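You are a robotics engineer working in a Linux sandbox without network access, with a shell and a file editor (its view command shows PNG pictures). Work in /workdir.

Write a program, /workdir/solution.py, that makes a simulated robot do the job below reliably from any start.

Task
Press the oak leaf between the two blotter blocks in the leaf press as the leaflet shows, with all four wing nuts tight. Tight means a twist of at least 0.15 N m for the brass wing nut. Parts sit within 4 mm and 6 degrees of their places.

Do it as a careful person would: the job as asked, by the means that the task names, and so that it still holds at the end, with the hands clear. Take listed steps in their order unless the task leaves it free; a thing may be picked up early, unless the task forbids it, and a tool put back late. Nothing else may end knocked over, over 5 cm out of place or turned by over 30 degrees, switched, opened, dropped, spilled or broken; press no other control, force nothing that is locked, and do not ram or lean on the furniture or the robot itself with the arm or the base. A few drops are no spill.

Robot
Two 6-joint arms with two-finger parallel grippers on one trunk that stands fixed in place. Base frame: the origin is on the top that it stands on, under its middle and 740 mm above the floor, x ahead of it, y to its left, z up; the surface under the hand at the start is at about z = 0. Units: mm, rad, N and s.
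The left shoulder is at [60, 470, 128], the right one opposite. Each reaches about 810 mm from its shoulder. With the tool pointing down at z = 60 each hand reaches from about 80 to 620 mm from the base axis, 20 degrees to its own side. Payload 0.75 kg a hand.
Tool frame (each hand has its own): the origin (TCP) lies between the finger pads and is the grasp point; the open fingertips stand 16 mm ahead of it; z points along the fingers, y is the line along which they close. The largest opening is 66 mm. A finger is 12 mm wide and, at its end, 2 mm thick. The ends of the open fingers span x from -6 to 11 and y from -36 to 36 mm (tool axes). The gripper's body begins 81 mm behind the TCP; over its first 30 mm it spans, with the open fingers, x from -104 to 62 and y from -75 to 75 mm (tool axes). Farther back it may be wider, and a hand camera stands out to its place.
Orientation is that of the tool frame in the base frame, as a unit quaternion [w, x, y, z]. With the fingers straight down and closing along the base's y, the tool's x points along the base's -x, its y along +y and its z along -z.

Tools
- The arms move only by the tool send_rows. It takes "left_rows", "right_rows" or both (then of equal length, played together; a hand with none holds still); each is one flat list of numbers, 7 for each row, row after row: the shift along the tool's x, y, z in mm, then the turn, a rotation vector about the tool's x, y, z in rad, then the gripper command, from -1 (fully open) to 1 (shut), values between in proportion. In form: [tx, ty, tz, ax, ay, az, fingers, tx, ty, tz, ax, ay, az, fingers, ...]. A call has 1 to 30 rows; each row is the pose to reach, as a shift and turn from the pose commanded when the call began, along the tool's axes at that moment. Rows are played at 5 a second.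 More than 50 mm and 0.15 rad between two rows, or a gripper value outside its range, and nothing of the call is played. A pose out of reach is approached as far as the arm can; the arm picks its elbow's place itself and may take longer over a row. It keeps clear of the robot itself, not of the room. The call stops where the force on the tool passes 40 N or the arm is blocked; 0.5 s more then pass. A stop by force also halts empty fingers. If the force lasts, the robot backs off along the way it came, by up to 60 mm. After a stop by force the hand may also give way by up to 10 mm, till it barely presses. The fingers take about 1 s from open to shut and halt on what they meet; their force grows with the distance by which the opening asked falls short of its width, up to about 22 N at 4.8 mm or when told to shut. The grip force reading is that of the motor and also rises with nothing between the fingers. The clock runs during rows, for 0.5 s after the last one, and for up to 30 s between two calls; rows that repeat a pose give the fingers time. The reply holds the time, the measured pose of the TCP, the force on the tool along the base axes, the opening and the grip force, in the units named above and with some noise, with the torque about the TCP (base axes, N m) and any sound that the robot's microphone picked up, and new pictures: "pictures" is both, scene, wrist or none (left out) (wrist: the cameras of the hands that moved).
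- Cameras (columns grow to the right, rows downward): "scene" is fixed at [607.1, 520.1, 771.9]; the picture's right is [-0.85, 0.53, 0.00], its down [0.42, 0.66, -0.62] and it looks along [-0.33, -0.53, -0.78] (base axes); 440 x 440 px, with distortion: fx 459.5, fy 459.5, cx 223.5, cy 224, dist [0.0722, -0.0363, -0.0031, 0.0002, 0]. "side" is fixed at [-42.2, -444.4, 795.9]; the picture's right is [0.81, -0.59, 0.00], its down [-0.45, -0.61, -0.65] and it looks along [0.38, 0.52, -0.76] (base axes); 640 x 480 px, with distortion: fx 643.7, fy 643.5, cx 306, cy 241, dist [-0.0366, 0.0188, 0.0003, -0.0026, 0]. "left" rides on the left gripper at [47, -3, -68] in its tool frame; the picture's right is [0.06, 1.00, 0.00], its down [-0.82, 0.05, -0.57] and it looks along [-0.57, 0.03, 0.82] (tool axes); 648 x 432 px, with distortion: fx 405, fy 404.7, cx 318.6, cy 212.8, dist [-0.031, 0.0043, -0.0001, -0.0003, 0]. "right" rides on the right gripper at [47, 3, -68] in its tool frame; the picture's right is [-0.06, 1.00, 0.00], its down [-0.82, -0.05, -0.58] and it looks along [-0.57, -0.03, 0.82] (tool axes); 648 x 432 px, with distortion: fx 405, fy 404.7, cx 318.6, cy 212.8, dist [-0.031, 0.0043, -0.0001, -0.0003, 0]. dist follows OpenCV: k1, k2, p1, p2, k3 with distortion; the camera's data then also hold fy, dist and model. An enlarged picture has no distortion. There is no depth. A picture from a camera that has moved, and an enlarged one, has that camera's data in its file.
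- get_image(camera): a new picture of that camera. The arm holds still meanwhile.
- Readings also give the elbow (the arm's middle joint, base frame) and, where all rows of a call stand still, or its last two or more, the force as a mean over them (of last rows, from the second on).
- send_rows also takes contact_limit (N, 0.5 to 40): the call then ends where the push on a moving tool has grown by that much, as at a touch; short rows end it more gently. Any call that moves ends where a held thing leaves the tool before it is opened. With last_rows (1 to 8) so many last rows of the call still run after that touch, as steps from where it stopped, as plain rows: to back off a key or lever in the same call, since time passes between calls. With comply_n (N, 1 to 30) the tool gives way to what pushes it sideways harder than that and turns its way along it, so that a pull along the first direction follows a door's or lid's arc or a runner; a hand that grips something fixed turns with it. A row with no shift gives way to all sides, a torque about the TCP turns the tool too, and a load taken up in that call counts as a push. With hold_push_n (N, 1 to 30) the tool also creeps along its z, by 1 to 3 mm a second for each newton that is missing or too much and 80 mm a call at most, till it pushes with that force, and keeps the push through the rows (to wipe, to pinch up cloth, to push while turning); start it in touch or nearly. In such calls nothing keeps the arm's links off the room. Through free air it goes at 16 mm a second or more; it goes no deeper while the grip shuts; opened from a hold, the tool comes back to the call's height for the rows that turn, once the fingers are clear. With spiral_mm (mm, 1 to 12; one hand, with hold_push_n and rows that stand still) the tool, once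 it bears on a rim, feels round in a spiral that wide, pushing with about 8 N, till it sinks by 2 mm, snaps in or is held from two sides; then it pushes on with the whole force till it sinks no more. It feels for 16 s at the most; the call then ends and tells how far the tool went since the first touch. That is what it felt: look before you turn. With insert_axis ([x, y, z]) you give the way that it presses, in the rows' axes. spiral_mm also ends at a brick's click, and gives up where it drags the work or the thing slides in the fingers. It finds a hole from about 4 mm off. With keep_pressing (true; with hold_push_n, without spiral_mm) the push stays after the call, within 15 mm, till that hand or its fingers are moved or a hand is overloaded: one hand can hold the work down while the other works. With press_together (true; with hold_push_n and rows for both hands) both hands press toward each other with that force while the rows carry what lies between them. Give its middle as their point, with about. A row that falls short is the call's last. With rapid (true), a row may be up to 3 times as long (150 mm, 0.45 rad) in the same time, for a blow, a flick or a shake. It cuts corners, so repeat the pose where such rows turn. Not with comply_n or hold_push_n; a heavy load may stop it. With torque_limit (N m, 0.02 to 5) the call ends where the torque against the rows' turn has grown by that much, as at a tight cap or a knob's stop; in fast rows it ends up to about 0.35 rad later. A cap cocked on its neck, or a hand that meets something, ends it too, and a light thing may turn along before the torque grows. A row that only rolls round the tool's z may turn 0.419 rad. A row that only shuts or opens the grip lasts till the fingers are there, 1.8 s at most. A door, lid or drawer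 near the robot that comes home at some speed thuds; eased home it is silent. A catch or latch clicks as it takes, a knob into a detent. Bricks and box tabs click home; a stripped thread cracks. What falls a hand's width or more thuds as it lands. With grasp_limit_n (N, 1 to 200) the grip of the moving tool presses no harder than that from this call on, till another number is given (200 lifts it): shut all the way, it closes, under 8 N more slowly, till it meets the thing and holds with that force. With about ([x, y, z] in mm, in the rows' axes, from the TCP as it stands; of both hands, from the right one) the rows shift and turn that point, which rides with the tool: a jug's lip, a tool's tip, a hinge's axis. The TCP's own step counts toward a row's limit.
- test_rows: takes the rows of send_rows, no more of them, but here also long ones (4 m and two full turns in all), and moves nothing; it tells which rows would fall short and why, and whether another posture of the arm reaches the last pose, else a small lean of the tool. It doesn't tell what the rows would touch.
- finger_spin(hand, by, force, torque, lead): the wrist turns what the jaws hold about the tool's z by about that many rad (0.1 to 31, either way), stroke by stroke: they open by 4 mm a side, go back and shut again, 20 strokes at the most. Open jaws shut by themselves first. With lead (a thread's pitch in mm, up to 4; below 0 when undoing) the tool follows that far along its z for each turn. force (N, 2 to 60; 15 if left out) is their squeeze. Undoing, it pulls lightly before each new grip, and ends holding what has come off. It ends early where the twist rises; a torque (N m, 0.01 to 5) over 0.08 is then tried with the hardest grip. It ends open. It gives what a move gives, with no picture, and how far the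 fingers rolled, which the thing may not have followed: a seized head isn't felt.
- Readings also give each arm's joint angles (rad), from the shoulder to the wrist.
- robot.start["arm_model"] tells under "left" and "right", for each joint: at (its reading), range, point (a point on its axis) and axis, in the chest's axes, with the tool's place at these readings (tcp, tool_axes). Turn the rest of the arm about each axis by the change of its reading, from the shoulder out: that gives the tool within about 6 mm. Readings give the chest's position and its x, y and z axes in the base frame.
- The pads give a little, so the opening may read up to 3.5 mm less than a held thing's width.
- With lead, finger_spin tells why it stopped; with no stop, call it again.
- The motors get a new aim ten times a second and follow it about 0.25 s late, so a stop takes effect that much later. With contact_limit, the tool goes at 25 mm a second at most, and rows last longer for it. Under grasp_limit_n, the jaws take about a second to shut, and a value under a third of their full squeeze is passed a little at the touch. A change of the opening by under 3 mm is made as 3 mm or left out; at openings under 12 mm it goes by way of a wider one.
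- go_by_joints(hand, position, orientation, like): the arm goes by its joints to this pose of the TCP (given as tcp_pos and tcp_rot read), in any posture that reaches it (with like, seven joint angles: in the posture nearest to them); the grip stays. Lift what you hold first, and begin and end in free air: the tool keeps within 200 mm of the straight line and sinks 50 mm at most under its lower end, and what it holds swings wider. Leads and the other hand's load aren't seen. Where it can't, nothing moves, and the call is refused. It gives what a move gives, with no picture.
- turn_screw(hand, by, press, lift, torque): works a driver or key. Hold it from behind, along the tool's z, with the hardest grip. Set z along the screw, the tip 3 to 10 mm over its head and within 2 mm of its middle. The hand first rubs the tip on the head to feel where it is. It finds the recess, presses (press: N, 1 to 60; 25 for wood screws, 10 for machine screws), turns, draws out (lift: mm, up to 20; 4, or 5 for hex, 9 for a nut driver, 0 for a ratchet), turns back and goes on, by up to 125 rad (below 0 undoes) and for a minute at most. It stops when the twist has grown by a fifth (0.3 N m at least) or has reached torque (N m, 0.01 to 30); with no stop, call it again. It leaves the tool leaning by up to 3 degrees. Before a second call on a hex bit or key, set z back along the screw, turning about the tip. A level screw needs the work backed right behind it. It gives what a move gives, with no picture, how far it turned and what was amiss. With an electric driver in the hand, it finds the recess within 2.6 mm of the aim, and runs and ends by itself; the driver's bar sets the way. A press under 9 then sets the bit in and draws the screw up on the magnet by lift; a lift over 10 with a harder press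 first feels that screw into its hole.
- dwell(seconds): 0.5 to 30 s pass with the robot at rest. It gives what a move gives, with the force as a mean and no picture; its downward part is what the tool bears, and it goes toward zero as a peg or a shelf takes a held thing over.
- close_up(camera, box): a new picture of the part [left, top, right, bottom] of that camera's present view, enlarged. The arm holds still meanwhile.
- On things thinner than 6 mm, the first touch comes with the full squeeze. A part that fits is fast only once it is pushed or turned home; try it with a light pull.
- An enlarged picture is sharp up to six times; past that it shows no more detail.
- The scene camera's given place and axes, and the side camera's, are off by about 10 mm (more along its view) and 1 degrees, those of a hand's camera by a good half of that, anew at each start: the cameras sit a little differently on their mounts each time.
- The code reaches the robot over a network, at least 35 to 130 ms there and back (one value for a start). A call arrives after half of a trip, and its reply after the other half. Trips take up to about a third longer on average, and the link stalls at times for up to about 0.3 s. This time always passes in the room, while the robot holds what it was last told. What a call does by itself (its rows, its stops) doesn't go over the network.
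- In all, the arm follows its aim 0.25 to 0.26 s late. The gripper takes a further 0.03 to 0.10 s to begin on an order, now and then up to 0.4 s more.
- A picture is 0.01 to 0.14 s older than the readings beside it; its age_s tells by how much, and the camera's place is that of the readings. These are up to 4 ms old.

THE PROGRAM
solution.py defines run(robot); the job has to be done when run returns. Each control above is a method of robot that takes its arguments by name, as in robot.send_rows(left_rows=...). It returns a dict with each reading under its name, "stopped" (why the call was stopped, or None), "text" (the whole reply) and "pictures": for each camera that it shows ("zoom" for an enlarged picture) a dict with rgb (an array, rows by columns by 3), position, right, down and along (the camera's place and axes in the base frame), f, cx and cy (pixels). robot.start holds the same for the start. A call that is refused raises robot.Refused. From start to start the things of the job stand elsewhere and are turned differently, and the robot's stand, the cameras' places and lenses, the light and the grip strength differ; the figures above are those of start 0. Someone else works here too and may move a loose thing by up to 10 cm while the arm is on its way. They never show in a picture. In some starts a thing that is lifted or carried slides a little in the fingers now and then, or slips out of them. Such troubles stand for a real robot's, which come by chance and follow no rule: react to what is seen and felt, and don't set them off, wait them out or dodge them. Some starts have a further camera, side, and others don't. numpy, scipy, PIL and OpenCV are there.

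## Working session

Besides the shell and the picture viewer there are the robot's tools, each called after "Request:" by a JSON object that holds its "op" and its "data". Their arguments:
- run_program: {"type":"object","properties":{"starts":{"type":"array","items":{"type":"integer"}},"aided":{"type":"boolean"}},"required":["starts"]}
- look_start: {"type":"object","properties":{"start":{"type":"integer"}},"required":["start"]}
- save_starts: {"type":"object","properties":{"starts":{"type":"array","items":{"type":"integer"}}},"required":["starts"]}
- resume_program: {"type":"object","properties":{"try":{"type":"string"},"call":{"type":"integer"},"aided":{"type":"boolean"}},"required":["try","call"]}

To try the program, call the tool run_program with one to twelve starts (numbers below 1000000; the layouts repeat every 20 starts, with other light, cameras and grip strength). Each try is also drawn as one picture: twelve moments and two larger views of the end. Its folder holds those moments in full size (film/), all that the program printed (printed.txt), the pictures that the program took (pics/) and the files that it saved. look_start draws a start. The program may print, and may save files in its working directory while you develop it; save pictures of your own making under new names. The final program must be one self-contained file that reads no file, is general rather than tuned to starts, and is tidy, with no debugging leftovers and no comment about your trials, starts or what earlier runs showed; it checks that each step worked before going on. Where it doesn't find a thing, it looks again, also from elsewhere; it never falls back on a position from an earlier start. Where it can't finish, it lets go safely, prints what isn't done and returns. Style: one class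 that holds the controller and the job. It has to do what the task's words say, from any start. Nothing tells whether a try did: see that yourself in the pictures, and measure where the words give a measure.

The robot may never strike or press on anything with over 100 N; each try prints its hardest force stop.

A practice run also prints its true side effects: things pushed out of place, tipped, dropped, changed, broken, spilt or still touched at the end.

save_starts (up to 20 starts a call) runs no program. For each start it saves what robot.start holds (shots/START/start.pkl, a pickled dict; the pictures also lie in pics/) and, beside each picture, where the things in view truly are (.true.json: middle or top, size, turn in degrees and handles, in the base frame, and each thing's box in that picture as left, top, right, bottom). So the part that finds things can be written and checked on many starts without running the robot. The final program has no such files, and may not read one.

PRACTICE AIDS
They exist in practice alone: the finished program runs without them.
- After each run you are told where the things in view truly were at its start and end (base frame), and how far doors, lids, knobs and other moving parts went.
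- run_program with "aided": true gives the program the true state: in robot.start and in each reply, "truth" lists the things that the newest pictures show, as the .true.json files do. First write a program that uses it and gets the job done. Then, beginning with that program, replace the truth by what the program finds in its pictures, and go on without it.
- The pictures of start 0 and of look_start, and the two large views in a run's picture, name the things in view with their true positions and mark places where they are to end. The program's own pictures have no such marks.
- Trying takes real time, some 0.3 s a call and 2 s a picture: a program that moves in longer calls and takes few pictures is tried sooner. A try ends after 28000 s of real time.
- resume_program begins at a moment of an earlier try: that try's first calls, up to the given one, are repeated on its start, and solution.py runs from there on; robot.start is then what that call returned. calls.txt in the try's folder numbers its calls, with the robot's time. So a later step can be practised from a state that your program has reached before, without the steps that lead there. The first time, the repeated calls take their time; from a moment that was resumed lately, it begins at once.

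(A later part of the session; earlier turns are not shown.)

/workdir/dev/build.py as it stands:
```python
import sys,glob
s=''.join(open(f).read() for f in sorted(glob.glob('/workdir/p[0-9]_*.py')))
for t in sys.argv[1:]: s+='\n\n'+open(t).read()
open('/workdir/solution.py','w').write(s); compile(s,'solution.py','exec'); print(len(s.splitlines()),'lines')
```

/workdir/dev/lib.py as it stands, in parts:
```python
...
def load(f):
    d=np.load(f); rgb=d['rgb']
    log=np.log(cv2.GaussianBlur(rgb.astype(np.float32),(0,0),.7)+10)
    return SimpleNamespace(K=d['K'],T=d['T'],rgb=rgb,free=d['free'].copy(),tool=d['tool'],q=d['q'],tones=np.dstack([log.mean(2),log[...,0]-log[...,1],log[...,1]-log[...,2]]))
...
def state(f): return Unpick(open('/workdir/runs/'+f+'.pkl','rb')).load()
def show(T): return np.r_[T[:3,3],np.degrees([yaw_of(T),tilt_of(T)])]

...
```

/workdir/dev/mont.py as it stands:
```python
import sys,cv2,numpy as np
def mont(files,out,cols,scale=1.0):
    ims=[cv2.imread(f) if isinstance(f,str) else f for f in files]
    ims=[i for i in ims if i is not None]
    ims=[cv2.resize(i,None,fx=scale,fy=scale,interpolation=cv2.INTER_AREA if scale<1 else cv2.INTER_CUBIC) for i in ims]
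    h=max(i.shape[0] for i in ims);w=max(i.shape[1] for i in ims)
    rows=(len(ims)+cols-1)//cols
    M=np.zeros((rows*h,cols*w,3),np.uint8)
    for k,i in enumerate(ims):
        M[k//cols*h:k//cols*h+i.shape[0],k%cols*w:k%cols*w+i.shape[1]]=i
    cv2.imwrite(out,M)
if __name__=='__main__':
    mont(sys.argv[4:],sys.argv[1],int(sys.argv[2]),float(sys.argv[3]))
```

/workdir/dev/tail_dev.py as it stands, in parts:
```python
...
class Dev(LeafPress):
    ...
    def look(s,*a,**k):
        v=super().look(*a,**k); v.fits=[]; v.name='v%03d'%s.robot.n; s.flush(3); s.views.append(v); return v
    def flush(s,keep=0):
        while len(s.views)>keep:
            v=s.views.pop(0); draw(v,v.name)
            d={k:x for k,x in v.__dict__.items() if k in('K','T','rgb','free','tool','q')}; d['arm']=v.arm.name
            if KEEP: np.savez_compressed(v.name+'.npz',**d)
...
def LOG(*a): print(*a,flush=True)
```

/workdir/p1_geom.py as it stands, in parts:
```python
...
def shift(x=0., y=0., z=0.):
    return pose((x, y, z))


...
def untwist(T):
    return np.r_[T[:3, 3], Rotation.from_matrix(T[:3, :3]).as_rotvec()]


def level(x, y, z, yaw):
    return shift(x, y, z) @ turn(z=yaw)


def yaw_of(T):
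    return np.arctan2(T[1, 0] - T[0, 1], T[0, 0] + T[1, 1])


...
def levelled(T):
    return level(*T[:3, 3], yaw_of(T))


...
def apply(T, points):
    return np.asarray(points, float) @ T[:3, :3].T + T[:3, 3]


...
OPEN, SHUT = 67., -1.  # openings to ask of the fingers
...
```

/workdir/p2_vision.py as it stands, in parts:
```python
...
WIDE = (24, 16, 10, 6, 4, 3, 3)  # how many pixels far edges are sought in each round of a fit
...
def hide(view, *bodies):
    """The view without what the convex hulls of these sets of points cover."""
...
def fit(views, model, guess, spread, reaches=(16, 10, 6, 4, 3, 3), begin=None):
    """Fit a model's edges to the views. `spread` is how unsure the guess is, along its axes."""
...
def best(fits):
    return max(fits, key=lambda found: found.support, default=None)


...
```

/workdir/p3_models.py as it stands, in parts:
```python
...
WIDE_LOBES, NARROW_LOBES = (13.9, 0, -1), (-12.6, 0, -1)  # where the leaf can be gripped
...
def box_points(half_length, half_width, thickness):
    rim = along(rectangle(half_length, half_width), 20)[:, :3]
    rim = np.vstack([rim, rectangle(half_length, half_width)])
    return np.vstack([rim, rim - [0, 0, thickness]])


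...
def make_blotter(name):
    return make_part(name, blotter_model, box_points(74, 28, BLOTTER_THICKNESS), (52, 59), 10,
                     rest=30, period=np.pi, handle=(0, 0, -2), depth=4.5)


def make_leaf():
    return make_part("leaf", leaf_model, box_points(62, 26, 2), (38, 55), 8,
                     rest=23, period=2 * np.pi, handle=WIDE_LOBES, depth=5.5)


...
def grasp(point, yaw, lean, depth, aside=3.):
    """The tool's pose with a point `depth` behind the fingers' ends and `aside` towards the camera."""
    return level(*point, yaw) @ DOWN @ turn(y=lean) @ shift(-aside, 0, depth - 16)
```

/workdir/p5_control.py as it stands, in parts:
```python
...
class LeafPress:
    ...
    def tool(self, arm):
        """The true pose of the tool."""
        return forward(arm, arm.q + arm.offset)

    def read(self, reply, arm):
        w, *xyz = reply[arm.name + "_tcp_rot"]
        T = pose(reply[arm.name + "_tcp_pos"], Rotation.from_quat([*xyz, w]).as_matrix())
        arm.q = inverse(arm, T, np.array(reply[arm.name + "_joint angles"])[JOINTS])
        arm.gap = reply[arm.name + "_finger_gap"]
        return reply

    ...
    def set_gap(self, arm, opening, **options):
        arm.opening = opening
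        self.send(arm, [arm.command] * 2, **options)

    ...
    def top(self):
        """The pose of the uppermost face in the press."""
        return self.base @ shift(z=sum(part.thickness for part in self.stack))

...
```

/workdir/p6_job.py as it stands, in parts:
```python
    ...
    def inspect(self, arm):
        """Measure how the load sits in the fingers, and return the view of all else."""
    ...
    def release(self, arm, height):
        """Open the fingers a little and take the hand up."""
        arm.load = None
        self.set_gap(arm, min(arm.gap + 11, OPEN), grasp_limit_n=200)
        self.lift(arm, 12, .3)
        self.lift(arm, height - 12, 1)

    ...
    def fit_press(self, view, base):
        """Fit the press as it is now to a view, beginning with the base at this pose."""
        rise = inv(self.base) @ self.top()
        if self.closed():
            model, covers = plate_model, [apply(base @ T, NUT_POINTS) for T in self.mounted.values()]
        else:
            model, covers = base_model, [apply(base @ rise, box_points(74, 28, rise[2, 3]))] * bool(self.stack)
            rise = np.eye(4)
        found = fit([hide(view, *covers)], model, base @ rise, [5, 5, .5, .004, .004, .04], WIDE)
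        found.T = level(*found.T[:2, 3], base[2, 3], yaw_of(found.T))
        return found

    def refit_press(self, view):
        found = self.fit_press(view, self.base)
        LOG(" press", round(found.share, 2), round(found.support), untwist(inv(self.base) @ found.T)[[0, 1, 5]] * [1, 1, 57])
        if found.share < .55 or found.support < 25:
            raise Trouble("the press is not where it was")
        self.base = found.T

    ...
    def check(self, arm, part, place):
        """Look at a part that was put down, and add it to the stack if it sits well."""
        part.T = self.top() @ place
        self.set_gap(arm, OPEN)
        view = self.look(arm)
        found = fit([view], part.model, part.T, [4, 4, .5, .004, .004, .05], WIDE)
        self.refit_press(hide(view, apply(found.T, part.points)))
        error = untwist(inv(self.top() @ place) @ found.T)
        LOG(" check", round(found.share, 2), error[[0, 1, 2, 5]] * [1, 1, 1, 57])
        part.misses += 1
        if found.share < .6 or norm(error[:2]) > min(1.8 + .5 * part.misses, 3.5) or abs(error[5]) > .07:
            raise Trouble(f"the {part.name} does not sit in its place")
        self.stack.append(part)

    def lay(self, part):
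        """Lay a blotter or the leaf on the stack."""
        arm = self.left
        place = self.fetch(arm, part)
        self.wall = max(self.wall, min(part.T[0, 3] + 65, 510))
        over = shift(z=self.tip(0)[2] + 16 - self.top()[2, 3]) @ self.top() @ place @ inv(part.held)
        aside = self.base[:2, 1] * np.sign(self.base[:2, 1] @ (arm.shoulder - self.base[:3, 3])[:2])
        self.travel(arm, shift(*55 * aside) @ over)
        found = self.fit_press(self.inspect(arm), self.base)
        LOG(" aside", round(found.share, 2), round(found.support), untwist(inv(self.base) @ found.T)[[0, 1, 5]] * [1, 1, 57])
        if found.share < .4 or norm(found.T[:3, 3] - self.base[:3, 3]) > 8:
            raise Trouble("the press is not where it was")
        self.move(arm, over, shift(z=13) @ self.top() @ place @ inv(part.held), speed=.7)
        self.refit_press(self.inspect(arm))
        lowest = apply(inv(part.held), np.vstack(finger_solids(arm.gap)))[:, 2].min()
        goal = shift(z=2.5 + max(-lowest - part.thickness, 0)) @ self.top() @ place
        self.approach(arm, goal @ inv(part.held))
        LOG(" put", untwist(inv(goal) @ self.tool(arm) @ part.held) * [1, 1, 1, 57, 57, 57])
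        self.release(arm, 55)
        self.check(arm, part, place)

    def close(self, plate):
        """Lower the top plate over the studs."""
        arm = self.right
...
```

```bash
cd /workdir && ls runs/024_start9 | tr '\n' ' '; grep -n "get_image" runs/024_start9/texts.txt | tr '\n' ' '; ls runs/024_start9/film
```

```text
cal.pkl calls.txt closed.pkl film film.png pics printed.txt solution.py texts.txt v009.jpg v009.npz v012.jpg v012.npz v015.jpg v015.npz v017.jpg v017.npz v019.jpg v019.npz v021.jpg v021.npz v025.jpg v025.npz v027.jpg v027.npz v029.jpg v029.npz v032.jpg v032.npz v034.jpg v034.npz v036.jpg v036.npz v038.jpg v038.npz v047.jpg v047.npz v049.jpg v049.npz v057.jpg v057.npz v064.jpg v064.npz v066.jpg v066.npz v075.jpg v075.npz v077.jpg v077.npz v089.jpg v089.npz v091.jpg v091.npz v093.jpg v093.npz v106.jpg v106.npz v108.jpg v108.npz v116.jpg v116.npz v118.jpg v118.npz v120.jpg v120.npz v129.jpg v129.npz v131.jpg v131.npz v139.jpg v139.npz v142.jpg v142.npz v144.jpg v144.npz v146.jpg v146.npz v155.jpg v155.npz v175.jpg v175.npz 36:## 3 get_image {'camera': 'left'} []  73:## 6 get_image {'camera': 'right'} []  109:## 9 get_image {'camera': 'left'} []  145:## 12 get_image {'camera': 'right'} []  181:## 15 get_image {'camera': 'right'} []  200:## 17 get_image {'camera': 'right'} []  219:## 19 get_image {'camera': 'right'} []  238:## 21 get_image {'camera': 'right'} []  291:## 25 get_image {'camera': 'left'} []  310:## 27 get_image {'camera': 'left'} []  329:## 29 get_image {'camera': 'left'} []  365:## 32 get_image {'camera': 'left'} []  384:## 34 get_image {'camera': 'left'} []  403:## 36 get_image {'camera': 'left'} []  422:## 38 get_image {'camera': 'left'} []  566:## 47 get_image {'camera': 'left'} []  585:## 49 get_image {'camera': 'left'} []  712:##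 57 get_image {'camera': 'left'} []  817:## 64 get_image {'camera': 'left'} []  836:## 66 get_image {'camera': 'left'} []  980:## 75 get_image {'camera': 'left'} []  999:## 77 get_image {'camera': 'left'} []  1198:## 89 get_image {'camera': 'left'} []  1217:## 91 get_image {'camera': 'left'} []  1236:## 93 get_image {'camera': 'left'} []  1452:## 106 get_image {'camera': 'left'} []  1471:## 108 get_image {'camera': 'left'} []  1598:## 116 get_image {'camera': 'left'} []  1617:## 118 get_image {'camera': 'left'} []  1636:## 120 get_image {'camera': 'left'} []  1780:## 129 get_image {'camera': 'left'} []  1799:## 131 get_image {'camera': 'left'} []  1926:## 139 get_image {'camera': 'left'} []  1962:## 142 get_image {'camera': 'right'} []  1981:## 144 get_image {'camera': 'right'} []  2000:## 146 get_image {'camera': 'right'} []  2144:## 155 get_image {'camera': 'right'} []  2483:## 175 get_image {'camera': 'right'} []  00_0s.png
01_18s.png
02_38s.png
03_60s.png
04_86s.png
05_109s.png
06_129s.png
07_158s.png
08_187s.png
09_220s.png
10_261s.png
11_300s.png
```

```bash
cd /workdir && python3 dev/mont.py /tmp/m.png 2 1.2 runs/024_start9/v{049,057,139,175}.jpg
```

```text
(no output)
```

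View /tmp/m.png

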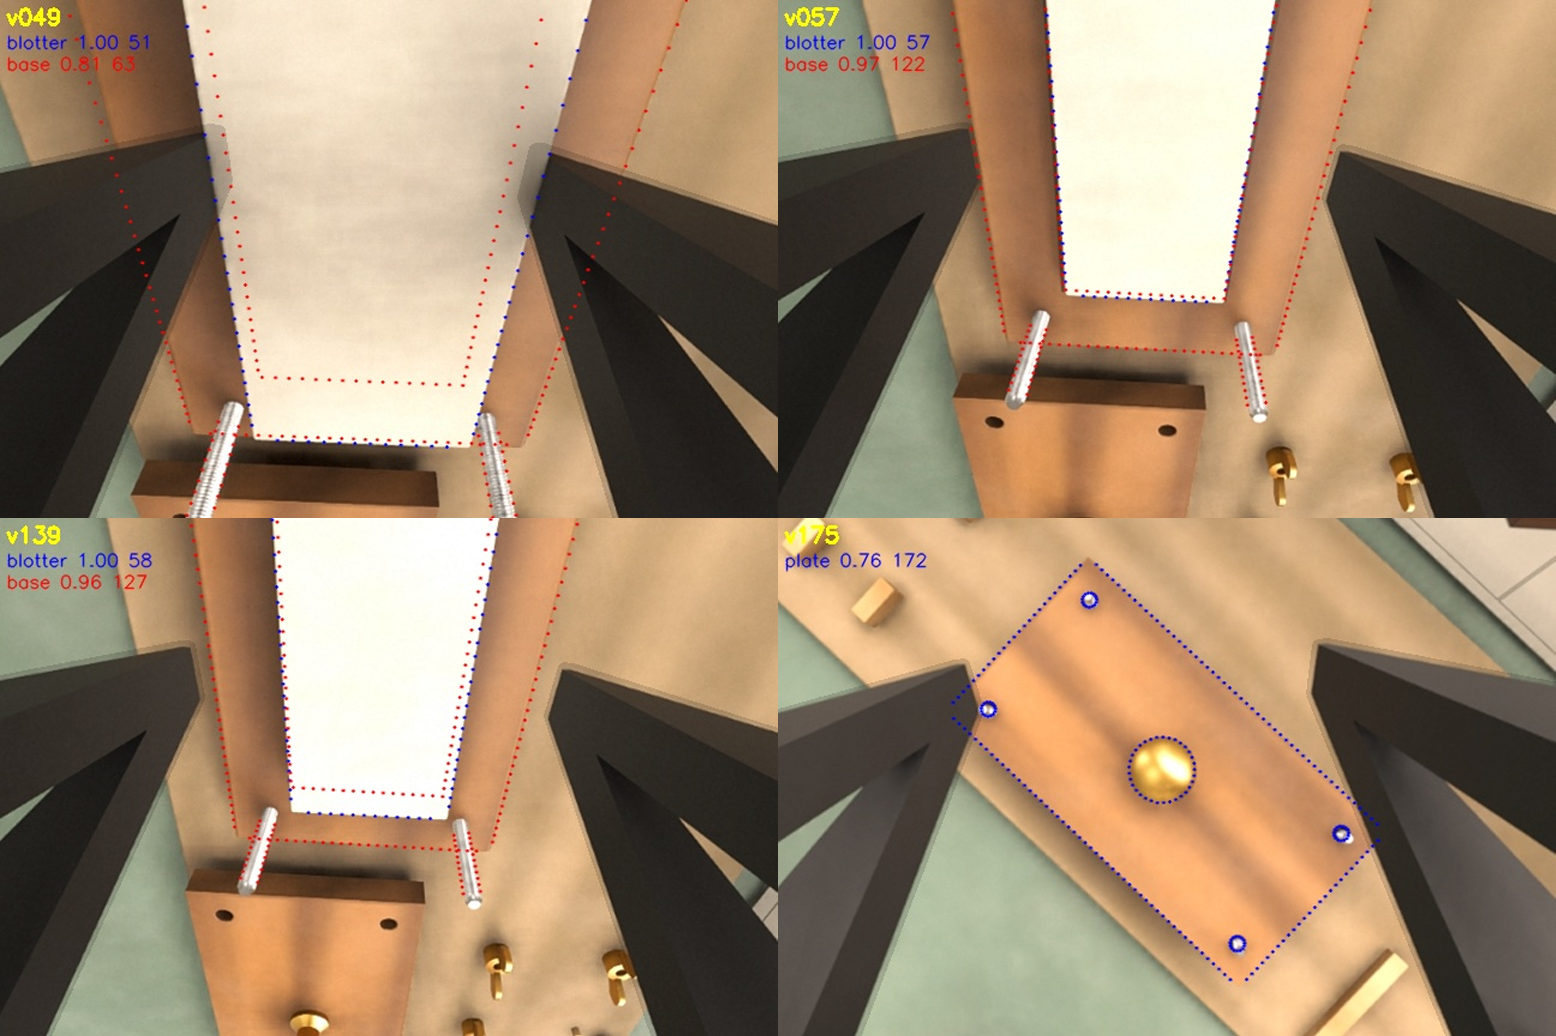

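```bash
cd /workdir && cat > /tmp/a.py <<'E'
exec(open('/workdir/dev/lib.py').read())
import re
for run,truth in (('024_start9','lower(0,3) upper(1,4) plate(1,2)'),('024_start19','lower(-2,0) upper(-1,2)'),('024_start4','lower(0,-1) upper(-1,2)'),('024_start0','lower(1,-1)')):
    st=state(run+'/closed'); base=st['base']; print(run,truth,show(base))
    for f in sorted(glob.glob('/workdir/runs/'+run+'/v*.npz')):
        v=load(f); p=v.tool[:3,3]
        if norm(p[:2]-base[:2,3])>25 or not 85<p[2]<135 or np.load(f)['arm']!='left': continue
        for h in (9,20):
            b=fit([v],blotter_model,base@shift(z=h),[4,4,3,.008,.008,.05],WIDE)
            if b.share>.8 and abs(b.T[2,3]-base[2,3]-h)<4: break
        else: continue
        out=[]
        for sz,stl in ((.5,.004),(3,.004),(3,.01),(3,.03)):
            b=fit([v],blotter_model,base@shift(z=h),[4,4,sz,stl,stl,.05],WIDE)
            vv=hide(v,apply(b.T,box_points(74,28,h)))
            a=fit([vv],base_model,base,[4,4,sz,stl,stl,.05],WIDE)
            d=a.T[:3,:3]@(inv(a.T)@b.T)[:3,3]; d=levelled(a.T)[:3,:3]@(inv(a.T)@b.T)[:3,3]
            print(f[-8:-4],h,sz,stl,'rel',d-[0,0,h],'base',untwist(inv(base)@a.T)*[1,1,1,57,57,57],round(a.share,2),round(a.support),'blot',untwist(inv(base@shift(z=h))@b.T)*[1,1,1,57,57,57])
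E
python3 /tmp/a.py
```

```text
024_start9 lower(0,3) upper(1,4) plate(1,2) [255.2   85.71  30.49  89.49   0.  ]
v057 9 0.5 0.004 rel [0.05 2.65 0.  ] base [-0.    1.34 -1.21 -0.29  0.34  0.17] 0.97 122 blot [ 2.7   1.36 -1.23 -0.05  0.04  0.47]
v057 9 3 0.004 rel [-0.07  2.58  0.1 ] base [-0.04  1.22 -1.54 -0.26  0.51  0.09] 0.97 122 blot [ 2.62  1.35 -1.46 -0.05  0.14  0.47]
v057 9 3 0.01 rel [-0.05  2.68  0.13] base [ 0.02  1.24 -1.63 -0.32  0.63  0.11] 0.97 122 blot [ 2.8   1.36 -1.54 -0.16  0.37  0.46]
v057 9 3 0.03 rel [-0.04  2.77  0.1 ] base [ 0.03  1.25 -1.65 -0.34  0.65  0.12] 0.97 122 blot [ 2.9   1.37 -1.58 -0.23  0.5   0.46]
v066 9 0.5 0.004 rel [ 0.06  2.5  -0.07] base [ 0.14  1.41 -1.16 -0.25  0.44  0.19] 0.94 112 blot [ 2.72  1.42 -1.25 -0.07  0.11  0.48]
v066 9 3 0.004 rel [-0.12  2.47  0.18] base [ 0.1   1.23 -1.6  -0.22  0.66  0.09] 0.97 115 blot [ 2.67  1.41 -1.44 -0.06  0.23  0.47]
v066 9 3 0.01 rel [-0.12  2.61  0.21] base [ 0.17  1.24 -1.68 -0.25  0.78  0.09] 0.97 115 blot [ 2.91  1.42 -1.51 -0.19  0.46  0.47]
v066 9 3 0.03 rel [-0.13  2.69  0.19] base [ 0.19  1.24 -1.7  -0.26  0.81  0.09] 0.97 115 blot [ 3.    1.44 -1.55 -0.29  0.57  0.47]
v089 9 0.5 0.004 rel [0.2  2.01 0.18] base [-0.16  1.18 -1.22 -0.27  0.41  0.11] 0.97 123 blot [ 1.92  1.04 -1.05 -0.06  0.08  0.33]
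v089 9 3 0.004 rel [0.16 1.95 0.17] base [-0.18  1.14 -1.41 -0.26  0.51  0.08] 0.97 123 blot [ 1.85  1.04 -1.26 -0.06  0.17  0.34]
v089 9 3 0.01 rel [0.16 2.09 0.19] base [-0.13  1.16 -1.51 -0.31  0.63  0.1 ] 0.97 123 blot [ 2.07  1.06 -1.34 -0.2   0.43  0.34]
v089 9 3 0.03 rel [0.16 2.19 0.16] base [-0.11  1.16 -1.52 -0.33  0.66  0.1 ] 0.97 123 blot [ 2.18  1.07 -1.39 -0.3   0.57  0.34]
v116 9 0.5 0.004 rel [0.14 2.19 0.21] base [-0.1   0.94 -1.37 -0.3   0.25  0.08] 0.97 120 blot [ 2.14  0.87 -1.18 -0.03 -0.06  0.38]
v116 9 3 0.004 rel [0.2  2.09 0.17] base [-0.11  0.98 -1.67 -0.3   0.41  0.1 ] 0.97 120 blot [ 2.04  0.84 -1.51 -0.03  0.09  0.36]
v116 9 3 0.01 rel [0.23 2.15 0.17] base [-0.07  1.01 -1.78 -0.35  0.53  0.13] 0.97 120 blot [ 2.17  0.85 -1.63 -0.09  0.32  0.36]
v116 9 3 0.03 rel [0.23 2.23 0.09] base [-0.06  1.01 -1.81 -0.36  0.56  0.13] 0.97 120 blot [ 2.26  0.85 -1.74 -0.16  0.5   0.35]
v139 20 0.5 0.004 rel [0.7  2.07 0.11] base [-0.21  0.95 -1.39 -0.25  0.32  0.06] 0.97 128 blot [ 1.98  0.36 -1.29  0.03  0.05  0.64]
v139 20 3 0.004 rel [0.72 1.95 0.04] base [-0.23  0.96 -1.61 -0.25  0.44  0.07] 0.97 128 blot [ 1.88  0.34 -1.58  0.03  0.19  0.63]
v139 20 3 0.01 rel [0.77 2.09 0.07] base [-0.19  0.98 -1.71 -0.3   0.56  0.09] 0.97 128 blot [ 2.1   0.34 -1.66  0.1   0.45  0.63]
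v139 20 3 0.03 rel [0.78 2.17 0.06] base [-0.18  0.99 -1.74 -0.31  0.58  0.09] 0.97 128 blot [ 2.21  0.34 -1.7   0.16  0.57  0.63]
024_start19 lower(-2,0) upper(-1,2) [250.08  70.79  29.35 104.91   0.  ]
v058 9 0.5 0.004 rel [-1.76  0.25  0.79] base [-1.64  2.53 -1.   -0.26  0.11 -0.05] 0.97 118 blot [-0.92  4.21 -0.21 -0.04  0.14 -0.02]
v058 9 3 0.004 rel [-1.77  0.27  0.86] base [-1.67  2.52 -1.08 -0.26  0.14 -0.05] 0.97 118 blot [-0.93  4.21 -0.24 -0.04  0.15 -0.01]
v058 9 3 0.01 rel [-1.69  0.29  0.83] base [-1.52  2.59 -1.14 -0.41  0.25 -0.02] 0.97 118 blot [-0.76  4.21 -0.32 -0.13  0.38 -0.01]
v058 9 3 0.03 rel [-1.68  0.32  0.84] base [-1.47  2.61 -1.17 -0.46  0.3  -0.  ] 0.97 118 blot [-0.68  4.22 -0.35 -0.2   0.47 -0.01]
v087 9 0.5 0.004 rel [-1.68  0.11  0.78] base [-1.46  2.55 -0.98 -0.28  0.07 -0.04] 0.97 122 blot [-0.91  4.19 -0.2  -0.05  0.06 -0.02]
v087 9 3 0.004 rel [-1.68  0.09  0.83] base [-1.46  2.54 -1.06 -0.27  0.12 -0.04] 0.97 122 blot [-0.92  4.19 -0.24 -0.06  0.08 -0.02]
v087 9 3 0.01 rel [-1.63  0.14  0.79] base [-1.4   2.6  -1.11 -0.4   0.18 -0.01] 0.97 122 blot [-0.81  4.2  -0.33 -0.19  0.27 -0.03]
v087 9 3 0.03 rel [-1.64  0.22  0.74] base [-1.38  2.61 -1.12 -0.43  0.2   0.  ] 0.97 122 blot [-0.72  4.21 -0.39 -0.29  0.41 -0.03]
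v110 20 0.5 0.004 rel [-1.6   0.43  0.69] base [-1.57  2.41 -1.   -0.25  0.07 -0.07] 0.97 127 blot [-0.72  3.94 -0.32  0.02  0.12 -0.32]
v110 20 3 0.004 rel [-1.6   0.42  0.73] base [-1.6   2.41 -1.08 -0.25  0.1  -0.07] 0.97 128 blot [-0.74  3.94 -0.37  0.02  0.14 -0.32]
v110 20 3 0.01 rel [-1.5   0.47  0.72] base [-1.5   2.46 -1.12 -0.39  0.17 -0.04] 0.97 128 blot [-0.6   3.93 -0.41  0.05  0.3  -0.32]
v110 20 3 0.03 rel [-1.47  0.51  0.69] base [-1.45  2.48 -1.12 -0.44  0.2  -0.03] 0.97 129 blot [-0.51  3.92 -0.44  0.1   0.41 -0.33]
024_start4 lower(0,-1) upper(-1,2) [296.15  25.89  30.57  24.49   0.  ]
v063 9 0.5 0.004 rel [ 0.4  -0.49  0.03] base [-3.09 -0.79 -1.22 -0.05 -0.43 -0.11] 0.95 122 blot [-2.99 -1.4  -1.19 -0.01 -0.07  0.27]
v063 9 3 0.004 rel [ 0.45 -0.5   0.02] base [-3.07 -0.76 -1.34 -0.06 -0.49 -0.13] 0.95 122 blot [-2.94 -1.39 -1.33 -0.01 -0.13  0.27]
v063 9 3 0.01 rel [ 0.4  -0.53  0.03] base [-3.12 -0.75 -1.4  -0.07 -0.56 -0.14] 0.95 122 blot [-3.06 -1.39 -1.37 -0.02 -0.27  0.26]
v063 9 3 0.03 rel [ 0.36 -0.55  0.03] base [-3.13 -0.75 -1.41 -0.07 -0.57 -0.14] 0.95 122 blot [-3.11 -1.39 -1.38 -0.03 -0.32  0.26]
v086 9 0.5 0.004 rel [ 0.28 -0.57  0.06] base [-3.11 -0.8  -1.11 -0.08 -0.38 -0.1 ] 0.95 115 blot [-3.15 -1.42 -1.04  0.01  0.01  0.29]
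v086 9 3 0.004 rel [ 0.32 -0.57  0.07] base [-3.09 -0.77 -1.27 -0.08 -0.46 -0.12] 0.95 115 blot [-3.11 -1.41 -1.2   0.02 -0.07  0.27]
v086 9 3 0.01 rel [ 0.31 -0.61  0.12] base [-3.12 -0.75 -1.36 -0.11 -0.55 -0.14] 0.95 115 blot [-3.18 -1.41 -1.24  0.06 -0.17  0.27]
v086 9 3 0.03 rel [ 0.28 -0.63  0.11] base [-3.13 -0.74 -1.38 -0.11 -0.57 -0.14] 0.95 115 blot [-3.22 -1.41 -1.26  0.08 -0.23  0.27]
v119 20 0.5 0.004 rel [-0.52 -0.88 -0.04] base [-2.94 -0.85 -1.13 -0.11 -0.41 -0.13] 0.95 129 blot [-3.92 -1.4  -1.18 -0.06 -0.08 -0.37]
v119 20 3 0.004 rel [-0.46 -0.87 -0.08] base [-2.93 -0.83 -1.24 -0.12 -0.47 -0.15] 0.95 129 blot [-3.87 -1.39 -1.33 -0.05 -0.15 -0.39]
v119 20 3 0.01 rel [-0.52 -0.91 -0.03] base [-2.98 -0.82 -1.31 -0.14 -0.55 -0.16] 0.95 129 blot [-4.02 -1.38 -1.35 -0.17 -0.29 -0.39]
v119 20 3 0.03 rel [-0.56 -0.92 -0.02] base [-2.99 -0.81 -1.33 -0.15 -0.57 -0.17] 0.95 129 blot [-4.08 -1.36 -1.36 -0.28 -0.34 -0.39]
024_start0 lower(1,-1) [304.7  -16.29  29.9   12.22   0.  ]
v085 9 0.5 0.004 rel [ 0.76 -1.34  0.47] base [ 0.01  0.   -0.77 -0.05 -0.15 -0.  ] 0.89 116 blot [ 0.44 -1.46 -0.3   0.03 -0.19  0.37]
v085 9 3 0.004 rel [ 0.73 -1.55  0.88] base [ 0.14  0.21 -1.25 -0.08 -0.33 -0.13] 0.96 125 blot [ 0.47 -1.45 -0.37  0.03 -0.22  0.36]
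v085 9 3 0.01 rel [ 0.6  -1.66  0.87] base [ 0.02  0.28 -1.43 -0.14 -0.52 -0.18] 0.96 125 blot [ 0.16 -1.45 -0.55  0.08 -0.65  0.35]
v085 9 3 0.03 rel [ 0.53 -1.7   0.84] base [-0.05  0.3  -1.49 -0.16 -0.6  -0.19] 0.96 125 blot [ 0.01 -1.45 -0.64  0.12 -0.86  0.35]
```

```bash
cd /workdir && cat > /tmp/a.py <<'E'
exec(open('/workdir/dev/lib.py').read())
for run,views in (('024_start9',[(49,57,9),(77,89,9),(131,139,20)]),('024_start19',[(47,58,9),(102,110,20)]),('024_start4',[(47,63,9),(109,119,20)]),('024_start0',[(74,85,9)])):
    st=state(run+'/closed'); base=st['base']; print(run,[f[-7:-4] for f in sorted(glob.glob('/workdir/runs/'+run+'/v*.npz'))])
    for f in sorted(glob.glob('/workdir/runs/'+run+'/v*.npz')):
        v=load(f); p=v.tool[:3,3]
        if norm(p[:2]-base[:2,3])>25 or not 50<p[2]<85 or np.load(f)['arm']!='left': continue
        b=fit([v],blotter_model,level(*base[:2,3],p[2]-11.5+2,yaw_of(base)),[6,4,3,.05,.05,.05],WIDE)
        if b.share<.8: continue
        for sz,stl in ((.5,.004),(3,.004),(3,.01),(3,.03)):
            vv=hide(v,apply(b.T,box_points(74,28,9)),*([apply(base@shift(z=11),box_points(74,28,11))] if b.T[2,3]>58 else []))
            a=fit([vv],base_model,base,[5,5,sz,stl,stl,.05],WIDE)
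            print(f[-8:-4],sz,stl,'rel',untwist(inv(a.T)@b.T)*[1,1,1,57,57,57],'base',untwist(inv(base)@a.T)*[1,1,1,57,57,57],round(a.share,2),round(a.support))
E
python3 /tmp/a.py
```

```text
024_start9 ['009', '012', '015', '017', '019', '021', '025', '027', '029', '032', '034', '036', '038', '047', '049', '057', '064', '066', '075', '077', '089', '091', '093', '106', '108', '116', '118', '120', '129', '131', '139', '142', '144', '146', '155', '175']
v049 0.5 0.004 rel [-0.93 -2.   21.72  0.31 -0.07 -0.51] base [ 1.19  1.67 -0.53 -0.3  -0.06  0.53] 0.81 63
v049 3 0.004 rel [-0.86 -1.2  23.02  0.23 -0.74 -0.04] base [ 0.88  0.89 -1.85 -0.22  0.61  0.07] 0.9 71
v049 3 0.01 rel [-0.83 -1.28 23.04  0.32 -0.85 -0.07] base [ 0.8   0.93 -1.86 -0.3   0.72  0.1 ] 0.91 72
v049 3 0.03 rel [-0.8  -1.3  23.03  0.34 -0.87 -0.07] base [ 0.77  0.94 -1.86 -0.33  0.74  0.1 ] 0.92 72
v077 0.5 0.004 rel [ 0.85 -0.29 22.69  0.17  0.24  0.28] base [ 1.07  0.39 -0.82 -0.13 -0.1  -0.39] 0.82 62
v077 3 0.004 rel [ 0.85 -1.06 23.87  0.25 -0.45 -0.15] base [ 0.78  1.12 -2.   -0.21  0.59  0.03] 0.94 72
v077 3 0.01 rel [ 0.83 -1.11 23.89  0.32 -0.54 -0.18] base [ 0.76  1.14 -2.01 -0.27  0.68  0.06] 0.93 71
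v077 3 0.03 rel [ 0.84 -1.13 23.89  0.34 -0.56 -0.18] base [ 0.74  1.15 -2.01 -0.29  0.7   0.07] 0.93 71
v131 0.5 0.004 rel [ 0.47 -1.16 33.22  0.33  0.16 -0.34] base [ 0.95  1.59 -0.7  -0.27 -0.08  0.47] 0.85 67
v131 3 0.004 rel [ 0.36 -0.46 34.54  0.29 -0.48  0.06] base [ 0.68  0.92 -2.01 -0.23  0.56  0.07] 0.95 73
v131 3 0.01 rel [ 0.35 -0.54 34.57  0.36 -0.61  0.03] base [ 0.61  0.94 -2.04 -0.31  0.69  0.1 ] 0.95 74
v131 3 0.03 rel [ 0.36 -0.55 34.58  0.38 -0.63  0.02] base [ 0.59  0.95 -2.04 -0.32  0.71  0.11] 0.95 74
024_start19 ['009', '012', '015', '017', '019', '021', '025', '027', '029', '031', '033', '035', '037', '046', '048', '058', '060', '062', '071', '073', '087', '089', '091', '100', '102', '110', '113', '115', '117', '126', '140']
v048 0.5 0.004 rel [ 0.2  -0.5  21.84 -0.02 -0.25 -0.51] base [-1.39  3.39 -0.55 -0.01 -0.15  0.15] 0.76 63
v048 3 0.004 rel [ 0.7   0.02 23.14  0.19 -0.56 -0.3 ] base [-2.01  2.79 -1.84 -0.21  0.16 -0.06] 0.85 72
v048 3 0.01 rel [ 0.67 -0.02 23.14  0.24 -0.6  -0.32] base [-1.99  2.81 -1.85 -0.26  0.19 -0.04] 0.86 73
v048 3 0.03 rel [ 0.63 -0.04 23.15  0.26 -0.6  -0.32] base [-1.96  2.82 -1.85 -0.29  0.2  -0.04] 0.89 76
v102 0.5 0.004 rel [ 0.38  1.11 33.88  0.08 -0.38 -0.17] base [-1.96  2.64 -1.45 -0.18  0.12 -0.04] 0.85 66
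v102 3 0.004 rel [ 0.39  1.11 33.93  0.08 -0.4  -0.17] base [-1.97  2.64 -1.51 -0.18  0.13 -0.05] 0.85 66
v102 3 0.01 rel [-0.55  0.74 33.96  0.44 -0.42 -0.17] base [-1.05  2.79 -1.53 -0.54  0.15 -0.05] 0.89 70
v102 3 0.03 rel [-0.57  0.71 33.97  0.47 -0.42 -0.17] base [-1.02  2.8  -1.54 -0.57  0.15 -0.04] 0.89 70
024_start4 ['009', '012', '014', '016', '018', '020', '024', '026', '028', '030', '032', '034', '036', '045', '047', '063', '065', '067', '076', '078', '086', '088', '090', '101', '103', '119', '122', '124', '126', '135', '154']
v047 0.5 0.004 rel [ 0.88  0.36 21.67  0.06 -0.35 -0.54] base [-3.32 -1.29 -0.56  0.07  0.12  0.28] 0.71 50
v047 3 0.004 rel [ 1.02 -0.33 22.78  0.07  0.25 -0.13] base [-3.22 -0.59 -1.67  0.06 -0.47 -0.13] 0.87 62
v047 3 0.01 rel [ 0.99 -0.33 22.78  0.07  0.31 -0.13] base [-3.17 -0.6  -1.68  0.07 -0.53 -0.13] 0.87 62
v047 3 0.03 rel [ 0.98 -0.33 22.78  0.06  0.32 -0.13] base [-3.16 -0.6  -1.68  0.07 -0.54 -0.13] 0.87 62
v103 0.5 0.004 rel [-0.24  0.41 34.01  0.48  0.39 -0.24] base [-2.96 -0.64 -1.4   0.04 -0.43 -0.15] 0.88 70
v103 3 0.004 rel [-0.23  0.42 34.08  0.48  0.42 -0.25] base [-2.95 -0.64 -1.47  0.04 -0.46 -0.15] 0.88 70
v103 3 0.01 rel [-0.24  0.41 34.1   0.48  0.51 -0.25] base [-2.89 -0.64 -1.49  0.04 -0.55 -0.15] 0.88 70
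v103 3 0.03 rel [-0.26  0.41 34.1   0.49  0.54 -0.24] base [-2.86 -0.64 -1.5   0.03 -0.58 -0.15] 0.88 69
024_start0 ['009', '012', '015', '017', '019', '021', '025', '027', '029', '031', '033', '051', '054', '056', '067', '069', '085', '087', '089', '098', '100', '113', '115', '124', '126', '139', '141', '150', '152']
v069 0.5 0.004 rel [ 1.32  1.67 21.56  0.47 -0.16 -0.44] base [-0.64 -0.19 -0.65  0.02  0.1   0.19] 0.83 67
v069 3 0.004 rel [ 1.38  1.01 22.67  0.49  0.32 -0.06] base [-0.52  0.46 -1.78  0.   -0.38 -0.19] 0.9 72
v069 3 0.01 rel [ 1.3   1.04 22.71  0.48  0.45 -0.09] base [-0.39  0.44 -1.82  0.01 -0.51 -0.17] 0.92 74
v069 3 0.03 rel [ 1.28  1.03 22.71  0.49  0.5  -0.08] base [-0.35  0.44 -1.82 -0.   -0.56 -0.17] 0.92 75
```

```bash
cd /workdir && python3 dev/mont.py /tmp/m.png 2 1.2 runs/024_start0/v{098,100}.jpg runs/024_start19/v{073,087}.jpg
```

```text
(no output)
```

View /tmp/m.png

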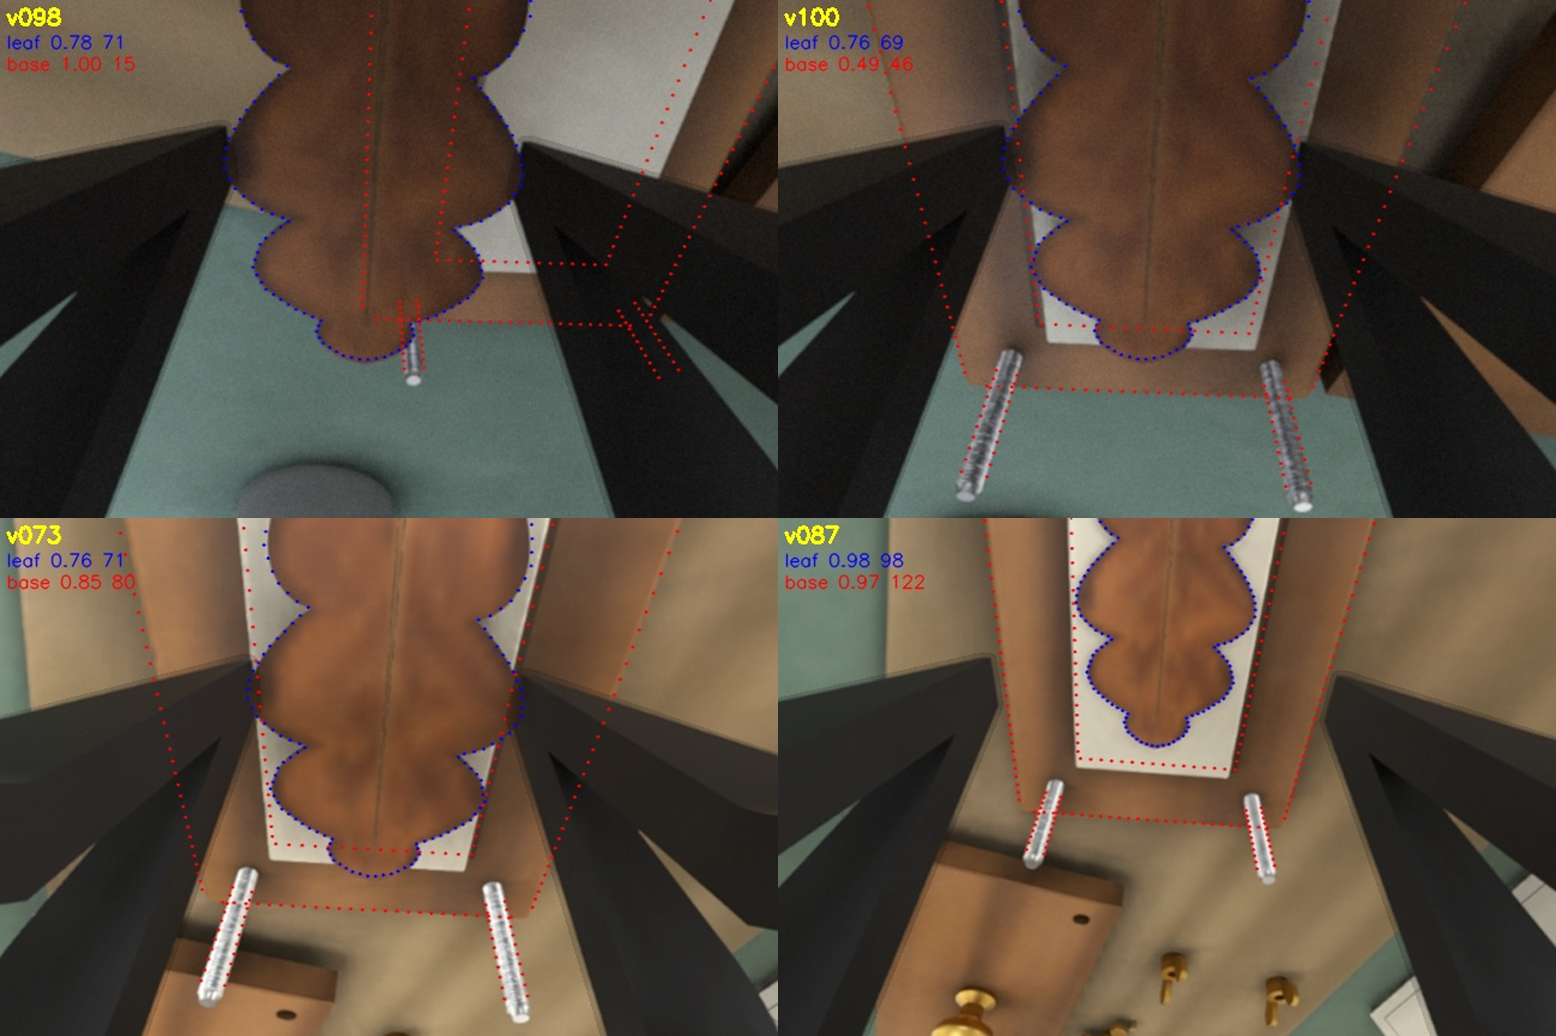

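```bash
cd /workdir && cat > /tmp/a.py <<'E'
exec(open('/workdir/dev/lib.py').read())
for run,views in (('024_start0',[98,100,126,152]),('024_start19',[71,73]),('024_start9',[106,108]),('024_start4',[76,78])):
    st=state(run+'/closed'); base=st['base']
    for n in views:
        v=load('/workdir/runs/%s/v%03d.npz'%(run,n)); p=v.tool[:3,3]
        b=best(fit([v],leaf_model,v.tool@inv(grasp(WIDE_LOBES,y,0,5.5,4)),[3,3,2,.06,.06,.06],WIDE) for y in (0,np.pi))
        for sz,stl in ((.5,.004),(3,.004),(3,.01),(3,.03)):
            vv=hide(v,apply(b.T,box_points(62,26,2)),apply(base@shift(z=9),box_points(74,28,9)))
            a=fit([vv],base_model,base,[5,5,sz,stl,stl,.05],WIDE)
            print(run,n,sz,stl,'base',untwist(inv(base)@a.T)*[1,1,1,57,57,57],round(a.share,2),round(a.support))
E
python3 /tmp/a.py
```

```text
024_start0 98 0.5 0.004 base [ 2.76  3.91 -0.06 -0.    0.    0.92] 1.0 15
024_start0 98 3 0.004 base [ 1.52  3.   -1.38 -0.02  0.02  1.34] 1.0 16
024_start0 98 3 0.01 base [ 1.63  2.95 -1.4  -0.07  0.08  1.04] 1.0 16
024_start0 98 3 0.03 base [ 1.94  3.03 -1.52 -0.21  0.33  1.05] 1.0 15
024_start0 100 0.5 0.004 base [ 1.51  2.2  -0.87  0.14 -0.23 -0.4 ] 0.49 46
024_start0 100 3 0.004 base [ 1.14  2.79 -1.76  0.06  0.1  -0.13] 0.58 56
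024_start0 100 3 0.01 base [ 1.19  2.78 -1.79  0.07  0.13 -0.13] 0.58 55
024_start0 100 3 0.03 base [ 1.18  2.77 -1.79  0.08  0.13 -0.14] 0.58 55
024_start0 126 0.5 0.004 base [ 2.58  1.92 -0.41  0.1  -0.09 -0.37] 0.44 41
024_start0 126 3 0.004 base [ 0.88  2.86 -2.13  0.14  0.15 -0.18] 0.56 52
024_start0 126 3 0.01 base [ 0.96  2.84 -2.15  0.18  0.19 -0.18] 0.56 52
024_start0 126 3 0.03 base [ 0.97  2.83 -2.15  0.19  0.2  -0.18] 0.56 52
024_start0 152 0.5 0.004 base [ 2.67  2.   -0.5   0.1  -0.14 -0.36] 0.45 42
024_start0 152 3 0.004 base [ 1.02  2.92 -2.14  0.08  0.07 -0.2 ] 0.55 51
024_start0 152 3 0.01 base [ 1.03  2.91 -2.15  0.11  0.08 -0.21] 0.55 51
024_start0 152 3 0.03 base [ 1.04  2.9  -2.16  0.11  0.09 -0.21] 0.55 51
024_start19 71 0.5 0.004 base [-0.35  3.49  0.09 -0.03  0.04  0.39] 1.0 19
024_start19 71 3 0.004 base [-0.16  3.66  0.33  0.01  0.02  0.46] 1.0 19
024_start19 71 3 0.01 base [-0.03  3.55  0.25  0.05  0.14  0.34] 1.0 19
024_start19 71 3 0.03 base [ 0.89  3.25  0.16  0.32  0.71 -0.16] 1.0 19
024_start19 73 0.5 0.004 base [-0.84  3.34 -0.65 -0.03 -0.07  0.1 ] 0.85 80
024_start19 73 3 0.004 base [-1.56  2.76 -1.78 -0.08  0.21 -0.1 ] 0.89 83
024_start19 73 3 0.01 base [-1.49  2.76 -1.8  -0.09  0.25 -0.11] 0.92 86
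024_start19 73 3 0.03 base [-1.45  2.76 -1.8  -0.09  0.27 -0.12] 0.93 87
024_start9 106 0.5 0.004 base [ 0.01  2.17 -0.12  0.04 -0.02  0.72] 1.0 15
024_start9 106 3 0.004 base [-0.42  1.69 -0.64 -0.    0.01  0.52] 1.0 14
024_start9 106 3 0.01 base [-0.41  1.65 -0.7  -0.01  0.05  0.48] 1.0 14
024_start9 106 3 0.03 base [-0.14  1.51 -0.88 -0.    0.29  0.31] 1.0 14
024_start9 108 0.5 0.004 base [ 0.69  1.94 -0.16 -0.05  0.2   0.49] 0.84 79
024_start9 108 3 0.004 base [ 0.66  1.88 -0.27 -0.05  0.25  0.46] 0.84 79
024_start9 108 3 0.01 base [ 0.36  0.95 -1.96 -0.    1.05 -0.06] 0.92 87
024_start9 108 3 0.03 base [ 0.38  0.95 -1.97  0.01  1.07 -0.07] 0.92 87
024_start4 76 0.5 0.004 base [-3.23  0.38 -0.05  0.    0.   -0.67] 1.0 15
024_start4 76 3 0.004 base [-3.12  0.26 -0.17 -0.01 -0.01 -0.61] 1.0 15
024_start4 76 3 0.01 base [-3.02  0.19 -0.31 -0.07 -0.03 -0.59] 1.0 15
024_start4 76 3 0.03 base [-2.77  0.02 -0.65 -0.2  -0.09 -0.55] 1.0 15
024_start4 78 0.5 0.004 base [-3.   -1.18 -0.49  0.1  -0.02  0.3 ] 0.77 74
024_start4 78 3 0.004 base [-2.74 -0.42 -1.69 -0.02 -0.57 -0.15] 0.9 87
024_start4 78 3 0.01 base [-2.8  -0.41 -1.71 -0.03 -0.61 -0.16] 0.9 87
024_start4 78 3 0.03 base [-2.82 -0.4  -1.71 -0.03 -0.62 -0.16] 0.9 87
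```

```bash
cd /workdir && python3 - <<'E'
s=open('p6_job.py').read()
s=s.replace('''        found = fit([hide(view, *covers)], model, base @ rise, [5, 5, .5, .004, .004, .04], WIDE)
        found.T = level(*found.T[:2, 3], base[2, 3], yaw_of(found.T))
        return found''','''        found = fit([hide(view, *covers)], model, base @ rise, [5, 5, 3, .01, .01, .04], WIDE)
        found.T = levelled(found.T) @ inv(rise)
        return found''')
s=s.replace('''untwist(inv(self.base) @ found.T)[[0, 1, 5]] * [1, 1, 57])
        if found.share < .55 or found.support < 25:''','''untwist(inv(self.base) @ found.T)[[0, 1, 2, 5]] * [1, 1, 1, 57])
        if found.share < .42 or found.support < 30:''')
s=s.replace('''        self.release(arm, 55)
        self.check''','''        self.refit_press(self.inspect(arm))
        LOG(" seen", untwist(inv(self.top() @ place) @ self.tool(arm) @ part.held) * [1, 1, 1, 57, 57, 57])
        arm.load = None
        self.set_gap(arm, min(arm.gap + 11, OPEN), grasp_limit_n=200)
        view = self.look(arm)
        found = fit([view], part.model, self.top() @ place, [3, 3, 2, .02, .02, .05], WIDE)
        self.refit_press(hide(view, apply(found.T, part.points)))
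        LOG(" dropped", untwist(inv(self.top() @ place) @ found.T) * [1, 1, 1, 57, 57, 57])
        self.release(arm, 55)
        self.check''')
s=s.replace("found = fit([view], part.model, part.T, [4, 4, .5, .004, .004, .05], WIDE)","found = fit([view], part.model, part.T, [4, 4, 3, .01, .01, .05], WIDE)")
open('p6_job.py','w').write(s)
E
cat > dev/tail_a.py <<'E'
def run(robot):
    import os
    k=os.getcwd().split('start')[-1]
    J=Dev.load(robot,'024_start%s/cal'%k)
    try:
        parts=[make_blotter('lower blotter'),make_leaf(),make_blotter('upper blotter')]
        for p in parts:
            try: J.lay(p)
            except Trouble as e: print('TROUBLE',e,J.robot.n); J.stack.append(p)
    finally: J.flush()
E
python3 dev/build.py dev/tail_dev.py dev/tail_a.py
```

```text
1346 lines
```

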